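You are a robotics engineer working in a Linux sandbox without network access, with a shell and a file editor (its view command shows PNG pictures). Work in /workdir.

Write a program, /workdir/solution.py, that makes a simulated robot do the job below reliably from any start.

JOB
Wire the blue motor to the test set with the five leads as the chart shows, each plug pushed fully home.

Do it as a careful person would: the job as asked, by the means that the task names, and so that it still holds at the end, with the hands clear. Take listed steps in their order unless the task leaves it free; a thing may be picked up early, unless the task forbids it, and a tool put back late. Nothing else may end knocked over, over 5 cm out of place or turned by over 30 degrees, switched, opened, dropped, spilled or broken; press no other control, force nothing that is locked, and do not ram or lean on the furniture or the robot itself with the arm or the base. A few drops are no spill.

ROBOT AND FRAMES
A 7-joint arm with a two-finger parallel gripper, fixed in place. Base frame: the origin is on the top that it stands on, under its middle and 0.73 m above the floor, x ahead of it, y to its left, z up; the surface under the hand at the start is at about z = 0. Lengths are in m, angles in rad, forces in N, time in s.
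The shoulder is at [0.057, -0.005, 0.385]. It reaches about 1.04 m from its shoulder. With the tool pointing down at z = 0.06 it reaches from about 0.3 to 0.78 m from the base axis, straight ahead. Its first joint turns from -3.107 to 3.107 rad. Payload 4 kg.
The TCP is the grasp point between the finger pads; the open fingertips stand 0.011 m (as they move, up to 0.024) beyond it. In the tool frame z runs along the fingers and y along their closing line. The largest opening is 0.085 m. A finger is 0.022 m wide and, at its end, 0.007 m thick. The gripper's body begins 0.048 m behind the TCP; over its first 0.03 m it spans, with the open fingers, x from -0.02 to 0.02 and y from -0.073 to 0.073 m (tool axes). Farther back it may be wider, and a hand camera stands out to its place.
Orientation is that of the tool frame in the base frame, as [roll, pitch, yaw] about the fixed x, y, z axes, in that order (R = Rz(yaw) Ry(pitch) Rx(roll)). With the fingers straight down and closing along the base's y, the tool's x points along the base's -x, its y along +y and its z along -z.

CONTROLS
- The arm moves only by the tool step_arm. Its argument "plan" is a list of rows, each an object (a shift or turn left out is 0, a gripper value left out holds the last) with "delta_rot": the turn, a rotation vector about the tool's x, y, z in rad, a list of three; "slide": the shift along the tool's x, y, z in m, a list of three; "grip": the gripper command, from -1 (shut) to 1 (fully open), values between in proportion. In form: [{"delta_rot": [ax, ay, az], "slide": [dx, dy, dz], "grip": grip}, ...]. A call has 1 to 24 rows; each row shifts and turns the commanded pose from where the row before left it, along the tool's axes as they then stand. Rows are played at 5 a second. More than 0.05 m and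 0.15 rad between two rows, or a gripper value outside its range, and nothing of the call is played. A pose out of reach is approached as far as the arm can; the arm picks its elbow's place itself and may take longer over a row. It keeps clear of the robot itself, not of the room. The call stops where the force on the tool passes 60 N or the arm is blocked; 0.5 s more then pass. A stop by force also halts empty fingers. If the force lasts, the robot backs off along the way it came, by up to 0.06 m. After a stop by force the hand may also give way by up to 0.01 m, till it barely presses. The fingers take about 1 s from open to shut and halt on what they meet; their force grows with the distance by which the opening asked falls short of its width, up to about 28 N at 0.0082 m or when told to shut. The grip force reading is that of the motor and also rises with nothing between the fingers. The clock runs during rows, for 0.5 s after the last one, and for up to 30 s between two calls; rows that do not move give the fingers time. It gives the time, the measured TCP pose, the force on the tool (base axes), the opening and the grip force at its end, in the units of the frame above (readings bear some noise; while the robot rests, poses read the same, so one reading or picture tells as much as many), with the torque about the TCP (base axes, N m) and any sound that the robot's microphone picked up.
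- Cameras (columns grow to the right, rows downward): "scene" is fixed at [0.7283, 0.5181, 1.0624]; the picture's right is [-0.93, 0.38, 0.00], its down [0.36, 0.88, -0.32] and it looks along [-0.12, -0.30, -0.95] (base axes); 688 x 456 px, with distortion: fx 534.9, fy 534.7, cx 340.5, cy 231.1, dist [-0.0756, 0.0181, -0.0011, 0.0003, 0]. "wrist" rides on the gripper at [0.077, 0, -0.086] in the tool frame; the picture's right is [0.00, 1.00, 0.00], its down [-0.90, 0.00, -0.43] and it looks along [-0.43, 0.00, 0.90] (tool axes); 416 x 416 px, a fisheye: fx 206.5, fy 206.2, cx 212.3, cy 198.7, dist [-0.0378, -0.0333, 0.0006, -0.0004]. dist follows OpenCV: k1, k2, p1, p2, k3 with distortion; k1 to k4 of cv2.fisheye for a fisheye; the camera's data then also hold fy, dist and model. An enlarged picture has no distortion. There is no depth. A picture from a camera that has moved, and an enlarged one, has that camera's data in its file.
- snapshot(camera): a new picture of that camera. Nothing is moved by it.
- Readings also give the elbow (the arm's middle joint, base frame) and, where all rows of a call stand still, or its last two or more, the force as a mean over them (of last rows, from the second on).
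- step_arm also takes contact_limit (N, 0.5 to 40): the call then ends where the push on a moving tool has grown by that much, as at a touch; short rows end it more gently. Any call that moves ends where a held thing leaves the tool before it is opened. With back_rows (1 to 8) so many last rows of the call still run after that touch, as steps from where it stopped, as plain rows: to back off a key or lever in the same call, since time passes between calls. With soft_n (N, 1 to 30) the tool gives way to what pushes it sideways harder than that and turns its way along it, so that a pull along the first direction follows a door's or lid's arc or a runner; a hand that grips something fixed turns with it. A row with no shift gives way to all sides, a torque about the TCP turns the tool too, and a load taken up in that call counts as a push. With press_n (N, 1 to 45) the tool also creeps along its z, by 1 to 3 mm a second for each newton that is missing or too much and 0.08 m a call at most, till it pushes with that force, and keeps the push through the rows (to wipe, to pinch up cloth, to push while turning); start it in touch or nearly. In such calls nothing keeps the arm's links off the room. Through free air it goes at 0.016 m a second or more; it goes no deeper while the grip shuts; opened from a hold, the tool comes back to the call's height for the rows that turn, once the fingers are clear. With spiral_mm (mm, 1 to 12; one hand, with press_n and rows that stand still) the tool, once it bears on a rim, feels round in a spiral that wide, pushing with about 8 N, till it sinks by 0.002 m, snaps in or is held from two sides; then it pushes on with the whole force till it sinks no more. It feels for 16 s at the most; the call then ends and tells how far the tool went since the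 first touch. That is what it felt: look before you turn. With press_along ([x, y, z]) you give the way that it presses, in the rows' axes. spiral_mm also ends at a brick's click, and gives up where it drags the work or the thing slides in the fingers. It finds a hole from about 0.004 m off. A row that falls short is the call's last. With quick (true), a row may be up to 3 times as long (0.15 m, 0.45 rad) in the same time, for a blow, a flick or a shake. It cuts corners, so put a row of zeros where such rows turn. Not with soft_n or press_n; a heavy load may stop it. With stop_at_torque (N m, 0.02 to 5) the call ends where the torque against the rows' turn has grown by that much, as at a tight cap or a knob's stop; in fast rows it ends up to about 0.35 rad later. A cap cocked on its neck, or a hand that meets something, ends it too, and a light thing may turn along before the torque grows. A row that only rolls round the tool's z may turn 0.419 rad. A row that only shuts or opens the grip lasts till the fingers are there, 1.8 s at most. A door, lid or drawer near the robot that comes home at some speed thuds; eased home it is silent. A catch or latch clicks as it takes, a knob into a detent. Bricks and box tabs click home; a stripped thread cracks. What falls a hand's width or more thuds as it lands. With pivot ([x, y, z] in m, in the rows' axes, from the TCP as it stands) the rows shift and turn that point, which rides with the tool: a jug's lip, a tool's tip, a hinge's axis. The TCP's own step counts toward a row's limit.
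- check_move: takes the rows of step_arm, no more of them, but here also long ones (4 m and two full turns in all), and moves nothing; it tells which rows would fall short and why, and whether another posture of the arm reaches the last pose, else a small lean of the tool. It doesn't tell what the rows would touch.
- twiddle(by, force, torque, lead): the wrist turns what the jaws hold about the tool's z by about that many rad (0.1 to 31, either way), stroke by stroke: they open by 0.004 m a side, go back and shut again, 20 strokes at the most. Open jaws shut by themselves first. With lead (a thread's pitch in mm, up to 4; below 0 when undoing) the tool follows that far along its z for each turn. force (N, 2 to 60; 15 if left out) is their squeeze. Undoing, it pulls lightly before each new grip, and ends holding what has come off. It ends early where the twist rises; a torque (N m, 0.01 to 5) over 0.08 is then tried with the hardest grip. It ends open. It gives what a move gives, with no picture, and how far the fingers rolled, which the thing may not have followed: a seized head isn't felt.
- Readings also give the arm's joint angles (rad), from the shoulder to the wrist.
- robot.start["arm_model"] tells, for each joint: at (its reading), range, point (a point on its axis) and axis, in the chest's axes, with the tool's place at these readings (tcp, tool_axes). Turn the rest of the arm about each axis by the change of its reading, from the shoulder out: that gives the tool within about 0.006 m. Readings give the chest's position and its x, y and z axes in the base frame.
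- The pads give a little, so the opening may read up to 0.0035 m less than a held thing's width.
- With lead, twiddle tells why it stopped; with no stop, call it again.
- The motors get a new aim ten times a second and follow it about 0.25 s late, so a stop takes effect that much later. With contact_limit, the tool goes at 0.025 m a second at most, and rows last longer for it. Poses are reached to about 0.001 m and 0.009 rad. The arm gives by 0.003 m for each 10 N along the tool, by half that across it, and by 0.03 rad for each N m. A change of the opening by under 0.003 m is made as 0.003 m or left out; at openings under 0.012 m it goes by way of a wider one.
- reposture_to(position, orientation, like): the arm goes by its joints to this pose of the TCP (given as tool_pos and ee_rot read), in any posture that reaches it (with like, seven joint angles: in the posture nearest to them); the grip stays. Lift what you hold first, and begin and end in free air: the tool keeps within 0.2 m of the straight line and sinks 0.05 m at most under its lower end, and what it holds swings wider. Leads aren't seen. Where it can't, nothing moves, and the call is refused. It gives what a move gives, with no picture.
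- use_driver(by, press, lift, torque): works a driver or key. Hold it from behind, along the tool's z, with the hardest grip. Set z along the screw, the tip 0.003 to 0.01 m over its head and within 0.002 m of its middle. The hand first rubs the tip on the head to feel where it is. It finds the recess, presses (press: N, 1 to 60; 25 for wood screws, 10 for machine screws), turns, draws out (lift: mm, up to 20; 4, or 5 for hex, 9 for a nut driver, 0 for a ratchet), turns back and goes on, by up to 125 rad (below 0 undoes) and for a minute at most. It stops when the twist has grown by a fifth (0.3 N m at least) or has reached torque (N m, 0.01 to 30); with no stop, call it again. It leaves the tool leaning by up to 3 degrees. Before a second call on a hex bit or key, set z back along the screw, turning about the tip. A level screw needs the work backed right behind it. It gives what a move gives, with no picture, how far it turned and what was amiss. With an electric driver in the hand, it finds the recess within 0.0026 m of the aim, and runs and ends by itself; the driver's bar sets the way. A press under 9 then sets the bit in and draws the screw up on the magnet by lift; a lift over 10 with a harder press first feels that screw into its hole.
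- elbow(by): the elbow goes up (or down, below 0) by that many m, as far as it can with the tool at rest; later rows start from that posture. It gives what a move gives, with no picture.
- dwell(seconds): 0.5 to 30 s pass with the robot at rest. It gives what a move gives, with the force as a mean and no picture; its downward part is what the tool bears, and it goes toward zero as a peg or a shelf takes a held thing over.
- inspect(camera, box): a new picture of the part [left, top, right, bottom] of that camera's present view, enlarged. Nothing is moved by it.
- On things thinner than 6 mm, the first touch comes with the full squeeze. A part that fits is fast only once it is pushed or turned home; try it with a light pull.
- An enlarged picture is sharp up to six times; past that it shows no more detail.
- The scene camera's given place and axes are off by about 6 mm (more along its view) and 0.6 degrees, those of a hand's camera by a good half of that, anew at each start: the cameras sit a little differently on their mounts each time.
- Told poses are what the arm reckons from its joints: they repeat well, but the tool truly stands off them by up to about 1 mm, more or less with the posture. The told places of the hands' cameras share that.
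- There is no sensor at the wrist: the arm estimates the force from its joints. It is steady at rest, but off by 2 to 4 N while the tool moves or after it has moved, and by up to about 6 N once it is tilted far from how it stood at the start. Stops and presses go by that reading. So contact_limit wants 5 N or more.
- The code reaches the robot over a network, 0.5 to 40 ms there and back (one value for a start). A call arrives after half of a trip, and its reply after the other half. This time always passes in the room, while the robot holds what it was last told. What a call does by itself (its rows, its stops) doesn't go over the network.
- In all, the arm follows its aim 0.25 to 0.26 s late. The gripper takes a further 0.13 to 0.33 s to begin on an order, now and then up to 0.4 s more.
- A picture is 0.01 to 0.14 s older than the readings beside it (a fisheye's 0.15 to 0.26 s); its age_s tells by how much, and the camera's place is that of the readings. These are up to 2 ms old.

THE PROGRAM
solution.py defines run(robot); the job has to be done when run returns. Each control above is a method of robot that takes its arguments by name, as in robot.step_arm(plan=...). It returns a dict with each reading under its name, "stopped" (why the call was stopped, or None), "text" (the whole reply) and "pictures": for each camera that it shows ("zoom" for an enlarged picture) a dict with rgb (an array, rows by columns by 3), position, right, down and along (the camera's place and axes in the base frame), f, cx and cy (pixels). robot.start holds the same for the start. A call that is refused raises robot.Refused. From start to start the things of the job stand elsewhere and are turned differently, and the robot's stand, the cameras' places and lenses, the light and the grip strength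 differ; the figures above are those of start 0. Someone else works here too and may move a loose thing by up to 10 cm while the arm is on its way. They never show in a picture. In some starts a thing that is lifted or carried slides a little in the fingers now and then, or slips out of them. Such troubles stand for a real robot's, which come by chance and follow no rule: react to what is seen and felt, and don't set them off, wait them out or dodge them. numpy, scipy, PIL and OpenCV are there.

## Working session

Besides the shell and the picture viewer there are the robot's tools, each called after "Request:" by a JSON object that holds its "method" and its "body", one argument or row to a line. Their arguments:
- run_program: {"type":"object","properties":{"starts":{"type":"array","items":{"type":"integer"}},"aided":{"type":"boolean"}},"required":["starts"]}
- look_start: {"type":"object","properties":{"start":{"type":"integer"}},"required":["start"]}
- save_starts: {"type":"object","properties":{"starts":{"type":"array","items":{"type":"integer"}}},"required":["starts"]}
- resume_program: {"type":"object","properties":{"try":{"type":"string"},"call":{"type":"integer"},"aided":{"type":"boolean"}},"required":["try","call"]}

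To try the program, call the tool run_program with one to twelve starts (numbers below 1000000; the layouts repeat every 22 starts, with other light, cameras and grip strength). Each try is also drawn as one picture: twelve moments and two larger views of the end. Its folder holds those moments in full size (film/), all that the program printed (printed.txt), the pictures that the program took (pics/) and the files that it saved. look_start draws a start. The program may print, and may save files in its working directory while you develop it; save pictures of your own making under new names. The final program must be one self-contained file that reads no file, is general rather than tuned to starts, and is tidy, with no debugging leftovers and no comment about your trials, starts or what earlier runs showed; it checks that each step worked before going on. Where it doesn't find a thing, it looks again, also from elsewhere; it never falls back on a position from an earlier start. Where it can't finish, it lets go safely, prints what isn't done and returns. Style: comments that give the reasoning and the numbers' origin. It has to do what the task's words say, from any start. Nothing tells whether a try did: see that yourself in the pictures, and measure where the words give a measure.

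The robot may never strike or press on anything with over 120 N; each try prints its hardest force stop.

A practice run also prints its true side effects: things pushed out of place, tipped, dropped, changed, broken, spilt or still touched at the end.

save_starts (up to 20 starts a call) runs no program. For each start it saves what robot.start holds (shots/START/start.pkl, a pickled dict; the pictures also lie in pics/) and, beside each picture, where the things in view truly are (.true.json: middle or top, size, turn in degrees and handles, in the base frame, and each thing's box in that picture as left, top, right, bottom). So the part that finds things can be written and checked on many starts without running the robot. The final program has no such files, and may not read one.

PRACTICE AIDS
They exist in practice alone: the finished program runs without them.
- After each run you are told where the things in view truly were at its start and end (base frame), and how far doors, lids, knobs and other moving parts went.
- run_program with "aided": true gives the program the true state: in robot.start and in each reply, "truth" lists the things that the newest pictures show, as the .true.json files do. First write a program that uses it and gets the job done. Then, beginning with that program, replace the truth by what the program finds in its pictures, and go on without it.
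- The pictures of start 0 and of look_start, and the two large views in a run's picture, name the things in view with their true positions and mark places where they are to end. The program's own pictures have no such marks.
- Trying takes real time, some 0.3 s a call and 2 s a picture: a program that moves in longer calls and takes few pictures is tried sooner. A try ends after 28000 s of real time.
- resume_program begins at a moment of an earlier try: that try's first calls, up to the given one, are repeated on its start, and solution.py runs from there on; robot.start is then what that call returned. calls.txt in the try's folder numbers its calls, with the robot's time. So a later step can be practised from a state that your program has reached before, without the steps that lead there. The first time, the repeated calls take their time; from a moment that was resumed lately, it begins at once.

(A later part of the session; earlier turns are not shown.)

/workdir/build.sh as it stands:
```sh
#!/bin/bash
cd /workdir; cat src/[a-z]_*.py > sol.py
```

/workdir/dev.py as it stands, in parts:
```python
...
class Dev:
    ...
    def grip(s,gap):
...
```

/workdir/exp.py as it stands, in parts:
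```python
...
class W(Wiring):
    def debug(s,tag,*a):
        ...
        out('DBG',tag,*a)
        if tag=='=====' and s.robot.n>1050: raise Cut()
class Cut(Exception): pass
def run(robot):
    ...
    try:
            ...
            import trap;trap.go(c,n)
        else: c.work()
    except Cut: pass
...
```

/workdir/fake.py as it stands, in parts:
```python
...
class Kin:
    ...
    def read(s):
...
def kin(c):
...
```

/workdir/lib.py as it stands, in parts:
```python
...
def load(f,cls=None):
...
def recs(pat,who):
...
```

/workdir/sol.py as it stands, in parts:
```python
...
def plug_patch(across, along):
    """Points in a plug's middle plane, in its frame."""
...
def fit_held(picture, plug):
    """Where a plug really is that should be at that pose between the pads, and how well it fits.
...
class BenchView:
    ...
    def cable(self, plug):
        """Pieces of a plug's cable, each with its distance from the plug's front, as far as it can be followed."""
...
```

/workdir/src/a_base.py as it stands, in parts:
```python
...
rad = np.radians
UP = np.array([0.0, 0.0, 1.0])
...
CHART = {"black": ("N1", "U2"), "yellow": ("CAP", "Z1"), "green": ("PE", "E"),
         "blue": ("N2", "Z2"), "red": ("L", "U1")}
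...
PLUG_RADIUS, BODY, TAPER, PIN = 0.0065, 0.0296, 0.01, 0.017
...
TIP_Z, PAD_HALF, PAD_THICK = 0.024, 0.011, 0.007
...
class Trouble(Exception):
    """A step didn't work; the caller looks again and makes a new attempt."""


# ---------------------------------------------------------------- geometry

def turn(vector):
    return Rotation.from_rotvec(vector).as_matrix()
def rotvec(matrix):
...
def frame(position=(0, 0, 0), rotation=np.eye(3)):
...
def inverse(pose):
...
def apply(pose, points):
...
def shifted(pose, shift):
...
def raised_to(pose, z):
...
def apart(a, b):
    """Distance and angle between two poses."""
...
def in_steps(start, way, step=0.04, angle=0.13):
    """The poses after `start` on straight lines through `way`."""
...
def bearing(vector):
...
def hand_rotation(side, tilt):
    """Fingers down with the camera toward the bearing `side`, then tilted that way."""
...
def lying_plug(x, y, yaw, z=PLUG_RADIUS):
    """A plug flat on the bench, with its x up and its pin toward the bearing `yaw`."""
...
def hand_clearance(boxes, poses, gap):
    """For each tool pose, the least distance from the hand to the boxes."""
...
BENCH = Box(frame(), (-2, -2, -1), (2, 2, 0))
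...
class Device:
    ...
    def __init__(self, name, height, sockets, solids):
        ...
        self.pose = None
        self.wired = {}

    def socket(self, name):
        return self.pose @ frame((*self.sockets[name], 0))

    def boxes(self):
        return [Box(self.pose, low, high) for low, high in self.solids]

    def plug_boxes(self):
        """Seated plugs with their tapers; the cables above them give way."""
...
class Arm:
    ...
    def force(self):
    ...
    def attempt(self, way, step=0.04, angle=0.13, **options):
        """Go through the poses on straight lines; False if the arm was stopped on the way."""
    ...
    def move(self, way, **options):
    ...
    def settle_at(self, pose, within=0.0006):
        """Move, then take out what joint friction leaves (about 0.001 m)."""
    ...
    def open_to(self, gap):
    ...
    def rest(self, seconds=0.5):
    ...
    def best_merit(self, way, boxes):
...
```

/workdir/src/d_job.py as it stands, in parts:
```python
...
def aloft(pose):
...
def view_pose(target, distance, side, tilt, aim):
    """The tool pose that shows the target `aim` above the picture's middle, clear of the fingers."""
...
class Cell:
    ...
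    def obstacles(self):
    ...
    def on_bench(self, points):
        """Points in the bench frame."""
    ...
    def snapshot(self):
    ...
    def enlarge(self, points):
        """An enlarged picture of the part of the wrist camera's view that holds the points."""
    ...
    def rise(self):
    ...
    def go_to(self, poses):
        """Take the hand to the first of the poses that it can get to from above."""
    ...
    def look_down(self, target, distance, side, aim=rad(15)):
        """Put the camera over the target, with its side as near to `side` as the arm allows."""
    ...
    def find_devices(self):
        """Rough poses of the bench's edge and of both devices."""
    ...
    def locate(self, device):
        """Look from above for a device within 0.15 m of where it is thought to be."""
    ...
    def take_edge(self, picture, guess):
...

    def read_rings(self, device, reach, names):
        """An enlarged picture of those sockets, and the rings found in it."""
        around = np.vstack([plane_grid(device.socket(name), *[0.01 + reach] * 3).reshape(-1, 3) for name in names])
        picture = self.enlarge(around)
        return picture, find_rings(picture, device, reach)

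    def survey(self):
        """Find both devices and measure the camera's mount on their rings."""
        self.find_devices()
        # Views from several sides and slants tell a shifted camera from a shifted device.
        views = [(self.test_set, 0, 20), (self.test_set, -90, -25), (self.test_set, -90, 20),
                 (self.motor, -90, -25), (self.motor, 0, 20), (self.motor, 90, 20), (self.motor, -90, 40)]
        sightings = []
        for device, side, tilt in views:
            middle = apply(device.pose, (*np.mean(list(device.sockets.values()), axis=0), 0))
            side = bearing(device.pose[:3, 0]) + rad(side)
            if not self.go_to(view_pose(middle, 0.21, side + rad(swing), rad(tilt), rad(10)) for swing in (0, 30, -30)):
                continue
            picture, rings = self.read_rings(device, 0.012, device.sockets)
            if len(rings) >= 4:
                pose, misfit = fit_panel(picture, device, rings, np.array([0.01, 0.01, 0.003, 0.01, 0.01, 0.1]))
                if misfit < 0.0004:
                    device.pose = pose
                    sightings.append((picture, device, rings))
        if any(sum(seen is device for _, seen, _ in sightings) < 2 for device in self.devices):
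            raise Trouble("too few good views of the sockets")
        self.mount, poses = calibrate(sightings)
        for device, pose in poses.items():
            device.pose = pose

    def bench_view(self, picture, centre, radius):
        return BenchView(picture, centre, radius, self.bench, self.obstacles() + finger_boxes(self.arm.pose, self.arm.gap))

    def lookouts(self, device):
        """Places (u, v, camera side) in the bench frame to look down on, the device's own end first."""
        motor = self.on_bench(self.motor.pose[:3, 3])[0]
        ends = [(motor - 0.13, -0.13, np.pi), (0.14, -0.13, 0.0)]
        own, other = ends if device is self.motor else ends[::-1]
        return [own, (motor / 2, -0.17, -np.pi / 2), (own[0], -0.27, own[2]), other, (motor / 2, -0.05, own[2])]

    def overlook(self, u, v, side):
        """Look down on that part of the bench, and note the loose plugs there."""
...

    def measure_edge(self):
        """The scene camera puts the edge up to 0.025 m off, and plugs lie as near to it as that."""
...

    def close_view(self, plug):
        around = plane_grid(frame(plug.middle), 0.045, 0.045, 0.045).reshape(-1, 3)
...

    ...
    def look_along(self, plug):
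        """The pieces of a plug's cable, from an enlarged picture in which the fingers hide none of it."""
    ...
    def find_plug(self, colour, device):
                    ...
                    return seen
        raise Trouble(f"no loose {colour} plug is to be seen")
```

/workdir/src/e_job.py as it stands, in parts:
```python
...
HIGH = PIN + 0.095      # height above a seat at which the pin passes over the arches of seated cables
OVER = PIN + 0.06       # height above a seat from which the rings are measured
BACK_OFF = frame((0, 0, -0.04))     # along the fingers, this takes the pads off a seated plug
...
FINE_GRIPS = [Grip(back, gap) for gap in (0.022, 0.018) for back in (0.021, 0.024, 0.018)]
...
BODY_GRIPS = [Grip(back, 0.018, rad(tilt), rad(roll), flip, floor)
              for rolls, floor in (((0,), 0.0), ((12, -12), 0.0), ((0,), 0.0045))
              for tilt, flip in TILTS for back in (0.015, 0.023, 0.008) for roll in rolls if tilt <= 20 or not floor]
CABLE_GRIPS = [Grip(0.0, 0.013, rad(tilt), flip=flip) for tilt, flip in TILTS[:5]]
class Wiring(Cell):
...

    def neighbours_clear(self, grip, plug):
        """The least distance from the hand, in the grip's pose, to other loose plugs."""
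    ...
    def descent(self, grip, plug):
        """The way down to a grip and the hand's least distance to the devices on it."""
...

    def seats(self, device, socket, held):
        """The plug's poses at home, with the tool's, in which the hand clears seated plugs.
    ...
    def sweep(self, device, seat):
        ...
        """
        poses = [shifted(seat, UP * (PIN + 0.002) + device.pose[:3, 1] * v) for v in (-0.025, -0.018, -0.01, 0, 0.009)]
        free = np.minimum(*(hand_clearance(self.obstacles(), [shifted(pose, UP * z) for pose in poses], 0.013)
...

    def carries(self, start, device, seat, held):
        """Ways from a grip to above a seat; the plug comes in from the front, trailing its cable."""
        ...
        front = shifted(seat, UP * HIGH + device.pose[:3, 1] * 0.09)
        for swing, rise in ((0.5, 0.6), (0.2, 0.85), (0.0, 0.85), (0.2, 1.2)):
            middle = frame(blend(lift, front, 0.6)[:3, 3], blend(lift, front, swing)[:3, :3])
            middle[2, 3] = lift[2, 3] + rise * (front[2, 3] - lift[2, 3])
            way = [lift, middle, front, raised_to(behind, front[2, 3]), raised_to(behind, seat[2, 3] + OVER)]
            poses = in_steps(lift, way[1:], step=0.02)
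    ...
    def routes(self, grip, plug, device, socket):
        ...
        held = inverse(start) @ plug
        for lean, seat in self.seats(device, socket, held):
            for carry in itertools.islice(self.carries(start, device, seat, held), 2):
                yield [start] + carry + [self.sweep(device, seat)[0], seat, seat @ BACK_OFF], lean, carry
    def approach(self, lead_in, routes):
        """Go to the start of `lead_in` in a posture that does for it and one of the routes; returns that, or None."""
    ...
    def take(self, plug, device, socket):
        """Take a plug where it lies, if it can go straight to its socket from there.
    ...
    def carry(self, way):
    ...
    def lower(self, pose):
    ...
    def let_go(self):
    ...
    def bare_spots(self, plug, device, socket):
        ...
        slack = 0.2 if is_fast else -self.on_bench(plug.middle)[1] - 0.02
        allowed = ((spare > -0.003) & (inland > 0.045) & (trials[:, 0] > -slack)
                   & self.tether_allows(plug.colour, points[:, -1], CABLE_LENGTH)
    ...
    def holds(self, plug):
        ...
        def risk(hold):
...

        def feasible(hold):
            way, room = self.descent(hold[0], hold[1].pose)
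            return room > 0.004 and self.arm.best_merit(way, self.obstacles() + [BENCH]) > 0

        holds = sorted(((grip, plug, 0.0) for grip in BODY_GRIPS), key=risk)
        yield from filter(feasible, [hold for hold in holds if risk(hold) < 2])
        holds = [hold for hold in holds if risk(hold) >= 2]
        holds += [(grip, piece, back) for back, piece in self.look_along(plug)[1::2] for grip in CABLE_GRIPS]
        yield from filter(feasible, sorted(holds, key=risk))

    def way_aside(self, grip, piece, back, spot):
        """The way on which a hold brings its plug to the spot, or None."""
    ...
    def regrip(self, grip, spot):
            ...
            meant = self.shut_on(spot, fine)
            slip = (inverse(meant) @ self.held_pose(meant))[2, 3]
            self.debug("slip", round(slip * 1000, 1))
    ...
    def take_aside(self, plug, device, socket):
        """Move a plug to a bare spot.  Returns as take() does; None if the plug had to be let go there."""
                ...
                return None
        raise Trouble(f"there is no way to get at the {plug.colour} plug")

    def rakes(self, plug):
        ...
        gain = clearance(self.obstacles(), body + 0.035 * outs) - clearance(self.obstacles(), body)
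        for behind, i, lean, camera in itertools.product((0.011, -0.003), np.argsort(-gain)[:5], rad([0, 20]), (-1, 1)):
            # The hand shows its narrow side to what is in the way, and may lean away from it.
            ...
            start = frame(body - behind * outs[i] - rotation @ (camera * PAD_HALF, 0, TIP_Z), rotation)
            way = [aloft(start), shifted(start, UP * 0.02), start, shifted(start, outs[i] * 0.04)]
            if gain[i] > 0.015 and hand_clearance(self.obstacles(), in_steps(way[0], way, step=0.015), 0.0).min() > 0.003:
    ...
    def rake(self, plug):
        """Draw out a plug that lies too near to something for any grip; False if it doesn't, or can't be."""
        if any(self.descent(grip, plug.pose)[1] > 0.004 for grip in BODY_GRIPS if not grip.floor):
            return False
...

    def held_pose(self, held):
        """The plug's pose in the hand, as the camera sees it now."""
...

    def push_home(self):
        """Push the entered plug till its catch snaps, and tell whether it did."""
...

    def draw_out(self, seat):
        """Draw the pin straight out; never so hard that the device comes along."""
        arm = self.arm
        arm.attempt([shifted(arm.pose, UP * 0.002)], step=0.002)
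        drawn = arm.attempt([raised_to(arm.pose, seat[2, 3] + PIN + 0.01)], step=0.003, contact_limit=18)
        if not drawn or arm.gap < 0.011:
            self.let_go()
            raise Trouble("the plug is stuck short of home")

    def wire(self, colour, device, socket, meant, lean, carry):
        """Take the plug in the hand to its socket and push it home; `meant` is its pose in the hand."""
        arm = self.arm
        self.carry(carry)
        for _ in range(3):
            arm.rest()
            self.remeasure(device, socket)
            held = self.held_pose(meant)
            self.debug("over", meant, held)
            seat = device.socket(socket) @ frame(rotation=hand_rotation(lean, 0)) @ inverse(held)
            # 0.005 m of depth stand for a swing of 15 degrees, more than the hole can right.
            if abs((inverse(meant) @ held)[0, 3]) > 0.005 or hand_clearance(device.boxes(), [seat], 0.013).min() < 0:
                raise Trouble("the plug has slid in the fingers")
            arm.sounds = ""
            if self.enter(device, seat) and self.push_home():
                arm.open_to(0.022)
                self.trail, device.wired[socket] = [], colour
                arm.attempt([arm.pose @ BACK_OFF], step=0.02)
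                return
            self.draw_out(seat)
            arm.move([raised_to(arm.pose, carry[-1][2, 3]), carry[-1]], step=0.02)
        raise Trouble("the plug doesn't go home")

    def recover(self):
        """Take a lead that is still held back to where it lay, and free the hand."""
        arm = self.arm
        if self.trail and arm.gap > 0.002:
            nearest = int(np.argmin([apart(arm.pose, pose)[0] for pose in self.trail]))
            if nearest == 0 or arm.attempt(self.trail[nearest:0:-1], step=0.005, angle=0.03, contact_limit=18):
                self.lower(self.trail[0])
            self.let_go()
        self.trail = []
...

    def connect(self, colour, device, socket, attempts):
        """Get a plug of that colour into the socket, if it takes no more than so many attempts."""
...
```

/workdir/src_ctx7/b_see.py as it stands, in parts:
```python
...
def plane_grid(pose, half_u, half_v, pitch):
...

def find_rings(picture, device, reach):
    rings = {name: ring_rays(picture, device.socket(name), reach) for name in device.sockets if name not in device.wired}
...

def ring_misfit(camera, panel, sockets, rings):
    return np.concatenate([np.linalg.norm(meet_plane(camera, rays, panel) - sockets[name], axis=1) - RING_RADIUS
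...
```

View /workdir/v/m.png

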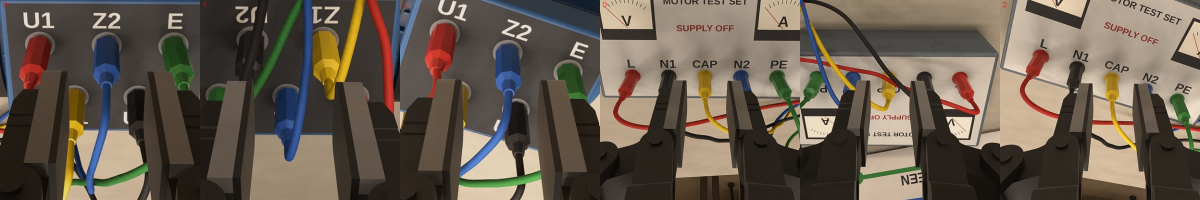

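```bash
cd /workdir; python - <<'E'
def sub(s,a,b):
    assert s.count(a)==1,(s.count(a),a)
    return s.replace(a,b)
def cut(s,a,b,new):
    i=s.index(a);j=s.index(b,i) if b else len(s)
    return s[:i]+new+s[j:]
p='src/a_base.py';s=open(p).read()
s=sub(s,'''    """A step didn't work; the caller looks again and makes a new attempt."""
''','''    """A step didn't work; the caller looks again and makes a new attempt."""


class OutOfReach(Trouble):
    """A plug is hidden or hemmed in, so the same attempt would only fail again."""
''')
s=sub(s,'''        self.wired = {}

    def socket(self, name):
        return self.pose @ frame((*self.sockets[name], 0))
''','''        self.wired = {}
        self.may_have_moved = False

    def socket(self, name):
        return self.pose @ frame((*self.sockets[name], 0))

    def free_sockets(self):
        return [name for name in self.sockets if name not in self.wired]
''')
open(p,'w').write(s)

p='src/b_see.py';s=open(p).read()
s=cut(s,'def find_rings','def ring_misfit','''def find_rings(picture, device, names, reach):
    rings = {name: ring_rays(picture, device.socket(name), reach) for name in names}
    return {name: rays for name, rays in rings.items() if rays is not None}


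''')
open(p,'w').write(s)

p='src/d_job.py';s=open(p).read()
s=cut(s,'    def read_rings','    def bench_view','''    def read_rings(self, device, reach, names):
        """An enlarged picture of those sockets, and the rings found in it."""
        around = np.vstack([plane_grid(device.socket(name), *[0.01 + reach] * 3).reshape(-1, 3) for name in names])
        picture = self.enlarge(around)
        return picture, find_rings(picture, device, names, reach)

    def face(self, device, side, tilt):
        """Point the camera at a device's sockets from that side of it, with the hand at that tilt (degrees)."""
        middle = apply(device.pose, (*np.mean(list(device.sockets.values()), axis=0), 0))
        side = bearing(device.pose[:3, 0]) + rad(side)
        return self.go_to(view_pose(middle, 0.21, side + rad(swing), rad(tilt), rad(10)) for swing in (0, 30, -30))

    def sight(self, device, side, tilt):
        """Fit a device to its free rings.  Returns the picture, the device and the rings; None if they don't show."""
        free = device.free_sockets()
        if not self.face(device, side, tilt):
            return None
        picture, rings = self.read_rings(device, 0.012, free)
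        if len(rings) < max(1, len(free) - 1):
            return None
        pose, misfit = fit_panel(picture, device, rings, np.array([0.01, 0.01, 0.001, 0.005, 0.005, 0.1]))
        if misfit > 0.0004:
            return None
        device.pose = pose
        return picture, device, rings

    def survey(self):
        """Find both devices, measure the camera's mount on their rings, and then the bench's edge."""
        self.find_devices()
        # Views from several sides and slants tell a shifted camera from a shifted device.
        views = [(self.test_set, 0, 20), (self.test_set, -90, -25), (self.test_set, -90, 20),
                 (self.motor, -90, -25), (self.motor, 0, 20), (self.motor, 90, 20), (self.motor, -90, 40)]
        sightings = list(filter(None, itertools.starmap(self.sight, views)))
        if any(sum(seen is device for _, seen, _ in sightings) < 2 for device in self.devices):
            raise Trouble("too few good views of the sockets")
        self.mount, poses = calibrate(sightings)
        for device, pose in poses.items():
            device.pose = pose
        # The scene camera puts the edge up to 0.025 m off, and plugs lie as near to it as that.
        if self.look_down(apply(self.bench, (-0.15, -0.1, 0)), 0.45, bearing(self.bench[:3, 1]), aim=0.0):
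            self.take_edge(self.snapshot(), self.bench)

    def find_again(self, device):
        """Bring the pose of a device up to date; it keeps the old one if nothing better is seen."""
        device.may_have_moved, known = False, device.pose
        with contextlib.suppress(Trouble):
            self.locate(device)
        distance, angle = apart(known, device.pose)
        if distance < 0.006 and angle < rad(4):     # within the error of a wide picture
            device.pose = known
        return self.sight(device, -90, -25) or self.sight(device, -90, 20)

    def check_sockets(self, device):
        """Strike off the sockets that have lost their plug."""
        if device.wired and (self.face(device, -90, -25) or self.face(device, -90, -10)):
            for name, rays in self.read_rings(device, 0.003, list(device.wired))[1].items():
                if len(rays) >= 44:     # of 48; seen aslant, a plug hides a quarter of its ring
                    del device.wired[name]

''')
s=cut(s,'    def measure_edge','    def close_view','')
s=sub(s,'raise Trouble(f"no loose {colour} plug is to be seen")','raise OutOfReach(f"no loose {colour} plug is to be seen")')
open(p,'w').write(s)

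p='src/e_job.py';s=open(p).read()
s=sub(s,'''    def neighbours_clear(''','''    def is_overhung(self, points):
        """Whether wired leads hang over the points.  They would close over a hand there, and hook it as it rose."""
        u, v, _ = self.on_bench(points).T
        motor, test_set = (self.on_bench(device.pose[:3, 3]) for device in self.devices)
        return (bool(self.motor.wired.values() & self.test_set.wired.values() if False else set(self.motor.wired.values()) & set(self.test_set.wired.values()))
                & (u > motor[0] - 0.03) & (u < test_set[0] + 0.03) & (v < max(motor[1], test_set[1]) + 0.15))

    def neighbours_clear('''.replace("self.motor.wired.values() & self.test_set.wired.values() if False else ",""))
s=sub(s,'''    def seats(self''','''    def is_feasible(self, grip, piece):
        way, room = self.descent(grip, piece.pose)
        return room > 0.004 and self.arm.best_merit(way, self.obstacles() + [BENCH]) > 0

    def seats(self''')
s=sub(s,'''UP * (PIN + 0.002) + device''','''UP * (PIN + 0.0015) + device''')
s=cut(s,'    def carries(','        for swing, rise','''    def run_in(self, device, seat):
        """The way to above a seat; the plug comes in from the front, trailing its cable."""
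        front, behind = shifted(seat, UP * HIGH + device.pose[:3, 1] * 0.09), self.sweep(device, seat)[0]
        return [front, raised_to(behind, front[2, 3]), raised_to(behind, seat[2, 3] + OVER)]

    def carries(self, start, device, seat, held):
        """Ways from a grip to above a seat."""
        lift, (front, *rest) = shifted(start, UP * 0.03), self.run_in(device, seat)
''')
s=sub(s,"way = [lift, middle, front, raised_to(behind, front[2, 3]), raised_to(behind, seat[2, 3] + OVER)]","way = [lift, middle, front, *rest]")
s=sub(s,"(inland > 0.045) & (trials[:, 0] > -slack)","(inland > 0.045) & (trials[:, 0] > -slack) & ~self.is_overhung(fronts)")
s=cut(s,'        def feasible(hold):','    def way_aside','''        def feasible(hold):
            return self.is_feasible(*hold[:2])

        holds = sorted(((grip, plug, 0.0) for grip in BODY_GRIPS), key=risk)
        yield from filter(feasible, [hold for hold in holds if risk(hold) < 2])
        holds = [hold for hold in holds if risk(hold) >= 2]
        holds += [(grip, piece, back) for back, piece in self.look_along(plug)[1::2] for grip in CABLE_GRIPS
                  if not self.is_overhung(piece.pose[:3, 3])]
        yield from filter(feasible, sorted(holds, key=risk))

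''')
s=sub(s,"self.held_pose(meant))[2, 3]","self.held_pose(meant)[0])[2, 3]")
s=sub(s,'''raise Trouble(f"there is no way to get at''','''raise OutOfReach(f"there is no way to get at''')
s=cut(s,'        for behind, i, lean, camera in','            way = [aloft(start)','''        for behind, slant, i, lean, camera in itertools.product(
                (0.011, -0.003), rad([0, 25, -25]), np.argsort(-gain)[:5], rad([0, 20]), (-1, 1)):
            # The hand shows its narrow side to what is in the way; a lean clears that, a slant adds reach.
            rotation = turn(outs[i] * slant) @ hand_rotation(bearing(camera * outs[i]), -camera * lean)
            corner = rotation @ (camera * PAD_HALF, 0, TIP_Z) - UP * PAD_THICK * abs(np.sin(slant))
            start = frame(body - behind * outs[i] - corner, rotation)
''')
s=sub(s,"if any(self.descent(grip, plug.pose)[1] > 0.004 for grip in BODY_GRIPS if not grip.floor):","if any(self.is_feasible(grip, plug) for grip in BODY_GRIPS if not grip.floor):")
s=cut(s,'    def held_pose(','    def push_home','''    def held_pose(self, meant):
        """The plug's pose in the hand as the camera sees it now, and how well that fits."""
        plug = self.arm.pose @ meant
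        picture = self.enlarge(apply(plug, plug_patch((-0.012, 0.012), (-BODY - 0.014, PIN + 0.008))))
        plug, fit = fit_held(picture, plug)
        return inverse(self.arm.pose) @ plug, fit

    def remeasure(self, device, socket):
        """Correct the device's pose by its free rings, seen in the posture in which the plug goes in."""
        free = sorted(device.free_sockets(),
                      key=lambda name: np.linalg.norm(np.subtract(device.sockets[name], device.sockets[socket])))[:3]
        picture, rings = self.read_rings(device, 0.005, free)
        if not rings and len(free) < 3:     # cables may hide the last ones; the pin will tell
            self.debug("norings")
            return
        slack = np.array([0.003, 0.003, 0.0005, 0.001, 0.001, 0.005])
        pose, misfit = fit_panel(picture, device, rings, slack) if rings else (None, np.inf)
        if misfit > 0.0004:
            device.may_have_moved = True
            raise Trouble(f"the sockets of the {device.name} are not where they were")
        self.debug("rings", list(rings), device.socket(socket), pose @ frame((*device.sockets[socket], 0)))
        device.pose = pose

    def enter(self, device, seat):
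        """Put the pin into the hole, and tell whether it went in; `seat` is the tool's pose with the plug home."""
        arm, sweep = self.arm, self.sweep(device, seat)
        if not arm.attempt([shifted(sweep[0], UP * 0.004)], step=0.005, contact_limit=15):
            return False
        arm.attempt([sweep[0], sweep[-1]], step=0.005, contact_limit=8)
        # The hole takes a pin from 0.0015 m off, and the camera is least sure along its view, which
        # runs along v.  The pin hops from place to place, since dragging it would swing the plug.
        for u, v in ((0, 0), (0, 0.002), (0, -0.002), (0.0018, 0), (-0.0018, 0), (0, 0.004), (0, -0.004)):
            over = shifted(seat, device.pose[:3, :3] @ (u, v, PIN + 0.002))
            arm.settle_at(over)
            # The pin slides in for 0.009 m against 6 N at most, so more force means it is on the rim.
            arm.attempt([shifted(over, -UP * 0.01)], step=0.002, contact_limit=10)
            depth = PIN + seat[2, 3] - arm.pose[2, 3]
            self.debug("hop", round(depth * 1000, 1))
            if depth > 0.003:
                return True
            arm.attempt([raised_to(arm.pose, over[2, 3])], step=0.004)
        return False

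''')
s=cut(s,'    def draw_out','    def recover','''    def draw_out(self, seat):
        """Draw the pin straight out; never so hard that the device, of 50 N, comes along."""
        arm = self.arm
        arm.attempt([shifted(arm.pose, UP * 0.002)], step=0.002)
        drawn = arm.attempt([raised_to(arm.pose, seat[2, 3] + PIN + 0.012)], step=0.003, contact_limit=30)
        self.debug("drawn", drawn, arm.force.tolist(), arm.gap)
        return drawn and arm.gap > 0.011

    def leave_in(self, colour, device, socket):
        self.arm.open_to(0.022)
        self.trail, device.wired[socket] = [], colour
        self.arm.attempt([self.arm.pose @ BACK_OFF], step=0.02)

    def wire(self, colour, device, socket, meant, lean, carry):
        """Take the plug in the hand to its socket and push it home; `meant` is its pose in the hand."""
        arm = self.arm
        self.carry(carry)
        for _ in range(3):
            arm.rest()
            self.remeasure(device, socket)
            held, fit = self.held_pose(meant)
            self.debug("over", round(np.degrees(rotvec((inverse(meant) @ held)[:3, :3])[1]), 1), round(fit, 1), meant, held)
            # The hand makes up for the plug's swing, so that the pin goes in upright.
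            seat = device.socket(socket) @ frame(rotation=hand_rotation(lean, 0)) @ inverse(held)
            # A plug with all its rims in sight fits by 4 or more.
            if fit < 2.5 or apart(meant, held)[1] > rad(15) or hand_clearance(self.obstacles(), [seat], 0.013).min() < -0.001:
                raise Trouble("the plug has slid in the fingers")
            arm.sounds = ""
            # A plug that holds against a hard pull is home, even if its snap went unheard.
            if self.enter(device, seat) and self.push_home() or not self.draw_out(seat):
                self.leave_in(colour, device, socket)
                return
            arm.move([raised_to(arm.pose, carry[-1][2, 3]), carry[-1]], step=0.02)
        device.may_have_moved = True
        raise Trouble("the plug doesn't go home")

    def hauls(self, device, socket):
        """Ways to unplug a lead, lift it and lay it along the front of the bench, toward the other device.

        Each is the way to the grip, the way up, the way down, and what wire() needs to put the plug back.
        """
        outward = 1 if device is self.test_set else -1
        along, u = bearing(self.bench[:3, 0]), self.on_bench(device.pose[:3, 3])[0]
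        for height, beyond, twist in itertools.product((0.58, 0.52), (0.08, 0.0, -0.06), rad([90, 60, 30])):
            # The loose plug touches down 0.09 m from the edge, clear of the wired leads.
            foot = apply(self.bench, (u + outward * beyond, -0.09, 0))
            spot = lying_plug(*(foot - outward * 0.52 * self.bench[:3, 0])[:2], along + np.pi * (outward > 0))
            end = FINE_GRIPS[0].pose(spot)
            held = inverse(end) @ spot
            top = frame(foot + UP * height, hand_rotation(along - np.pi / 2 - outward * twist, 0)) @ inverse(held)
            down = [shifted(end, UP * 0.1 - spot[:3, 2] * 0.05), shifted(end, UP * 0.015), end]
            if hand_clearance(self.obstacles(), in_steps(top, down), 0.022).min() > 0.01:
                for lean, seat in itertools.islice(self.seats(device, socket, held), 3):
                    run_in = self.run_in(device, seat)
                    yield ([aloft(seat @ BACK_OFF), seat @ BACK_OFF, seat], [shifted(seat, UP * HIGH), run_in[0], top],
                           down, (held, lean, run_in))

    def lay_afresh(self, colour, device, socket):
        """Bring a lead's loose plug into the open by lifting the lead from its seated end till it dangles."""
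        arm = self.arm
        self.rise()
        del device.wired[socket]
        hauls = [(sum(haul[:3], []), haul) for haul in self.hauls(device, socket)]
        haul = self.approach([], hauls)
        device.wired[socket] = colour
        if not haul:
            raise Trouble(f"the {colour} lead can't be laid afresh")
        (_, before, seat), up, down, way_back = haul[1]
        arm.open_to(0.022)
        arm.move([before])
        arm.attempt([seat], step=0.005, contact_limit=12)
        arm.open_to(0)
        if abs(arm.gap - 2 * PLUG_RADIUS) > 0.002 or not self.draw_out(seat):
            self.leave_in(colour, device, socket)
            raise Trouble(f"the {colour} plug doesn't come out")
        del device.wired[socket]
        self.trail = down[::-1]
        # A free lead weighs under 1 N; the limit is set by the force reading's drift.
        if not arm.attempt(up, step=0.005, angle=0.02, contact_limit=14) and arm.gap > 0.011:
            self.wire(colour, device, socket, *way_back)
            raise Trouble(f"the {colour} lead is caught")
        arm.move(down[:-1], step=0.02, angle=0.08)
        self.lower(down[-1])
        self.let_go()

''')
s=cut(s,'    def connect(',None,'''    def connect(self, colour, device, socket):
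        """One attempt to get a plug of that colour into the socket, or at least nearer to that."""
        if device.may_have_moved:
            self.find_again(device)
        plug = self.find_plug(colour, device)
        if self.is_overhung(plug.middle):
            raise OutOfReach(f"the {colour} plug lies under the wired leads")
        taken = self.take(plug, device, socket)
        if not taken and not self.rake(plug):
            taken = self.take_aside(plug, device, socket)
        if taken:
            self.wire(colour, device, socket, *taken)

    def succeeds(self, step, *arguments):
        """Do a step.  If it goes wrong, free the hand and return the trouble."""
        try:
            step(*arguments)
        except Trouble as trouble:
            self.debug("TROUBLE", trouble)
            self.recover()
            return trouble
        return None

    def wire_lead(self, colour):
        # The test set comes first, as its lower panel takes up too little cable to drag the other plug.
        ends, failures = list(zip((self.test_set, self.motor), CHART[colour])), 0
        for _ in range(16):
            open_ends = [(device, socket) for device, socket in ends if socket not in device.wired]
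            if not open_ends:
                return
            self.debug("=====", colour, open_ends[0][0].name)
            trouble = self.succeeds(self.connect, colour, *open_ends[0])
            failures = 0 if open_ends[0][1] in open_ends[0][0].wired else failures + 1
            if isinstance(trouble, OutOfReach) or failures >= 5:
                failures = 0
                if len(open_ends) == 1:
                    self.debug("afresh")
                    self.succeeds(self.lay_afresh, colour, *next(end for end in ends if end not in open_ends))
                # Either way the other end has the next turn.
                ends = open_ends[::-1] if len(open_ends) == 2 else ends

    def unwired(self):
        return [f"{colour} lead to {socket} of the {device.name}" for colour, sockets in CHART.items()
                for device, socket in zip((self.test_set, self.motor), sockets) if socket not in device.wired]

    def work(self):
        if all(self.succeeds(self.survey) for _ in range(3)):
            return
        for _ in range(2):
            # Lead by lead: a cable that is fast at both ends can't be swept away by the next.
            for colour in CHART:
                self.wire_lead(colour)
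            for device in self.devices:
                self.succeeds(self.check_sockets, device)
            if not self.unwired():
                break
        self.rise()

    def debug(self, *a):
        pass


def run(robot):
    job = Wiring(robot)
    try:
        job.work()
    except robot.Refused as refusal:
        print("The robot refused a call:", refusal)
        with contextlib.suppress(robot.Refused):
            job.recover()
    for connection in job.unwired():
        print("Not done:", connection)
''')
s=s.replace('self.succeeds(','self.trouble_in(').replace('def succeeds(','def trouble_in(').replace('''"""Do a step.  If it goes wrong, free the hand and return the trouble."""''','''"""Do a step.  If it goes wrong, free the hand and return the trouble; otherwise None."""''')
open(p,'w').write(s)
E
./build.sh; cat > t.py <<'E'
from fake import *
for run in sorted(glob.glob('runs/018_*')+glob.glob('runs/021_*')):
    if int(run.split('start')[1])%22 in(7,10,13,15): continue
    f=[g for g in recs(run[5:],'overlook')][-1];res=[]
    for dev,sock in((1,'L'),(1,'PE'),(0,'U1'),(0,'U2')):
        c=kin(load(f)[0]);d=c.devices[dev];order=list(CHART);col=next(k for k,v in CHART.items() if sock in v)
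        c.test_set.wired={CHART[k][0]:k for k in order[:order.index(col)]};c.motor.wired={CHART[k][1]:k for k in order[:order.index(col)]}
        t=time.time();H=list(c.hauls(d,sock));k=-1
        for i,h in enumerate(H):
            m=c.arm.best_merit(sum(h[:3],[]),c.obstacles()+[BENCH])
            if m>.3: k=i;break
        res.append('%d/%d %.0fs'%(k,len(H),time.time()-t)+(' z%.2f u%.2f'%(h[1][-1][2,3],c.on_bench(h[1][-1][:3,3])[0]) if k>=0 else ''))
    print(run[5:],res)
E
python t.py
```

```text
018_start22 ['2/36 3s z0.61 u0.06', '0/36 2s z0.61 u0.06', '6/54 4s z0.61 u-0.35', '6/54 2s z0.61 u-0.35']
018_start23 ['0/54 4s z0.61 u0.06', '0/54 3s z0.61 u0.06', '6/54 4s z0.61 u-0.34', '6/54 2s z0.61 u-0.34']
018_start25 ['12/54 5s z0.61 u-0.01', '12/54 4s z0.61 u-0.01', '-1/54 7s', '6/54 2s z0.61 u-0.34']
018_start26 ['3/54 4s z0.61 u0.06', '3/54 3s z0.61 u0.06', '7/54 3s z0.61 u-0.34', '6/54 2s z0.61 u-0.34']
018_start27 ['0/54 3s z0.61 u0.06', '0/54 3s z0.61 u0.06', '4/54 3s z0.61 u-0.34', '4/54 1s z0.61 u-0.34']
018_start28 ['0/36 3s z0.61 u0.06', '0/36 2s z0.61 u0.06', '6/54 3s z0.61 u-0.34', '6/54 2s z0.61 u-0.34']
018_start34 ['3/54 3s z0.61 u0.06', '3/54 3s z0.61 u0.06', '6/54 4s z0.61 u-0.34', '7/54 2s z0.61 u-0.34']
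021_start24 ['0/54 5s z0.61 u0.02', '0/54 3s z0.61 u0.02', '-1/54 9s', '7/54 2s z0.61 u-0.38']
021_start30 ['2/36 3s z0.61 u0.08', '0/36 2s z0.61 u0.08', '6/54 5s z0.61 u-0.33', '6/54 2s z0.61 u-0.33']
021_start31 ['0/54 3s z0.61 u0.08', '0/54 3s z0.61 u0.08', '6/54 5s z0.61 u-0.33', '6/54 2s z0.61 u-0.33']
021_start33 ['0/54 4s z0.61 u0.04', '0/54 3s z0.61 u0.04', '-1/54 9s', '7/54 2s z0.61 u-0.37']
021_start34 ['3/54 5s z0.61 u0.05', '3/54 3s z0.61 u0.05', '6/54 4s z0.61 u-0.35', '7/54 2s z0.61 u-0.35']
021_start36 ['0/54 3s z0.61 u0.02', '0/54 3s z0.61 u0.02', '6/54 4s z0.61 u-0.39', '7/54 2s z0.61 u-0.39']
021_start38 ['0/54 4s z0.61 u0.05', '0/54 3s z0.61 u0.05', '6/54 4s z0.61 u-0.37', '7/54 2s z0.61 u-0.37']
```

```bash
cd /workdir; python - <<'E'
def sub(s,a,b):
    assert s.count(a)==1,(s.count(a),a)
    return s.replace(a,b)
p='src/e_job.py';s=open(p).read()
s=sub(s,"itertools.islice(self.seats(device, socket, held), 3):\n                    run_in","self.seats(device, socket, held):\n                    run_in")
s=sub(s,'''            # A plug that holds against a hard pull is home, even if its snap went unheard.
            if self.enter(device, seat) and self.push_home() or not self.draw_out(seat):
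                self.leave_in(colour, device, socket)
                return
''','''            has_snapped = self.enter(device, seat) and self.push_home()
            if has_snapped or not self.draw_out(seat):
                self.leave_in(colour, device, socket)
                if not has_snapped:     # either its catch holds it after all, or it has slipped out of the fingers
                    self.check_sockets(device)
                return
''')
s=sub(s,"for _ in range(16):\n            open_ends","for _ in range(14):\n            open_ends")
open(p,'w').write(s)
p='exp.py';s=open(p).read()
s=sub(s,"class Cut(Exception)",'''    force=None
    def wire_lead(s,colour):
        if s.force and s.force[0]==colour:
            dev=s.devices[s.force[1]];sock=CHART[colour][1-s.force[1]];s.force=None
            for _ in range(3):
                if sock not in dev.wired: s.debug('=====',colour,dev.name);s.trouble_in(s.connect,colour,dev,sock)
            if sock in dev.wired:
                s.debug('===== FORCED');s.trouble_in(s.lay_afresh,colour,dev,sock)
                s.rise();s.robot.snapshot(camera='scene')
        super().wire_lead(colour)
class Cut(Exception)''')
s=sub(s,"        else: c.work()","        else:\n            c.force={61:('green',1),63:('red',1),62:('blue',0),64:('yellow',0),41:('red',0)}.get(n);c.work()")
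s=s.replace("s.robot.n>1050","s.robot.n>1150")
open(p,'w').write(s)
E
./build.sh; python -c "import exp"; cat solution.py
```

```text
import sys
sys.path.insert(0,'/workdir')
from exp import run
```

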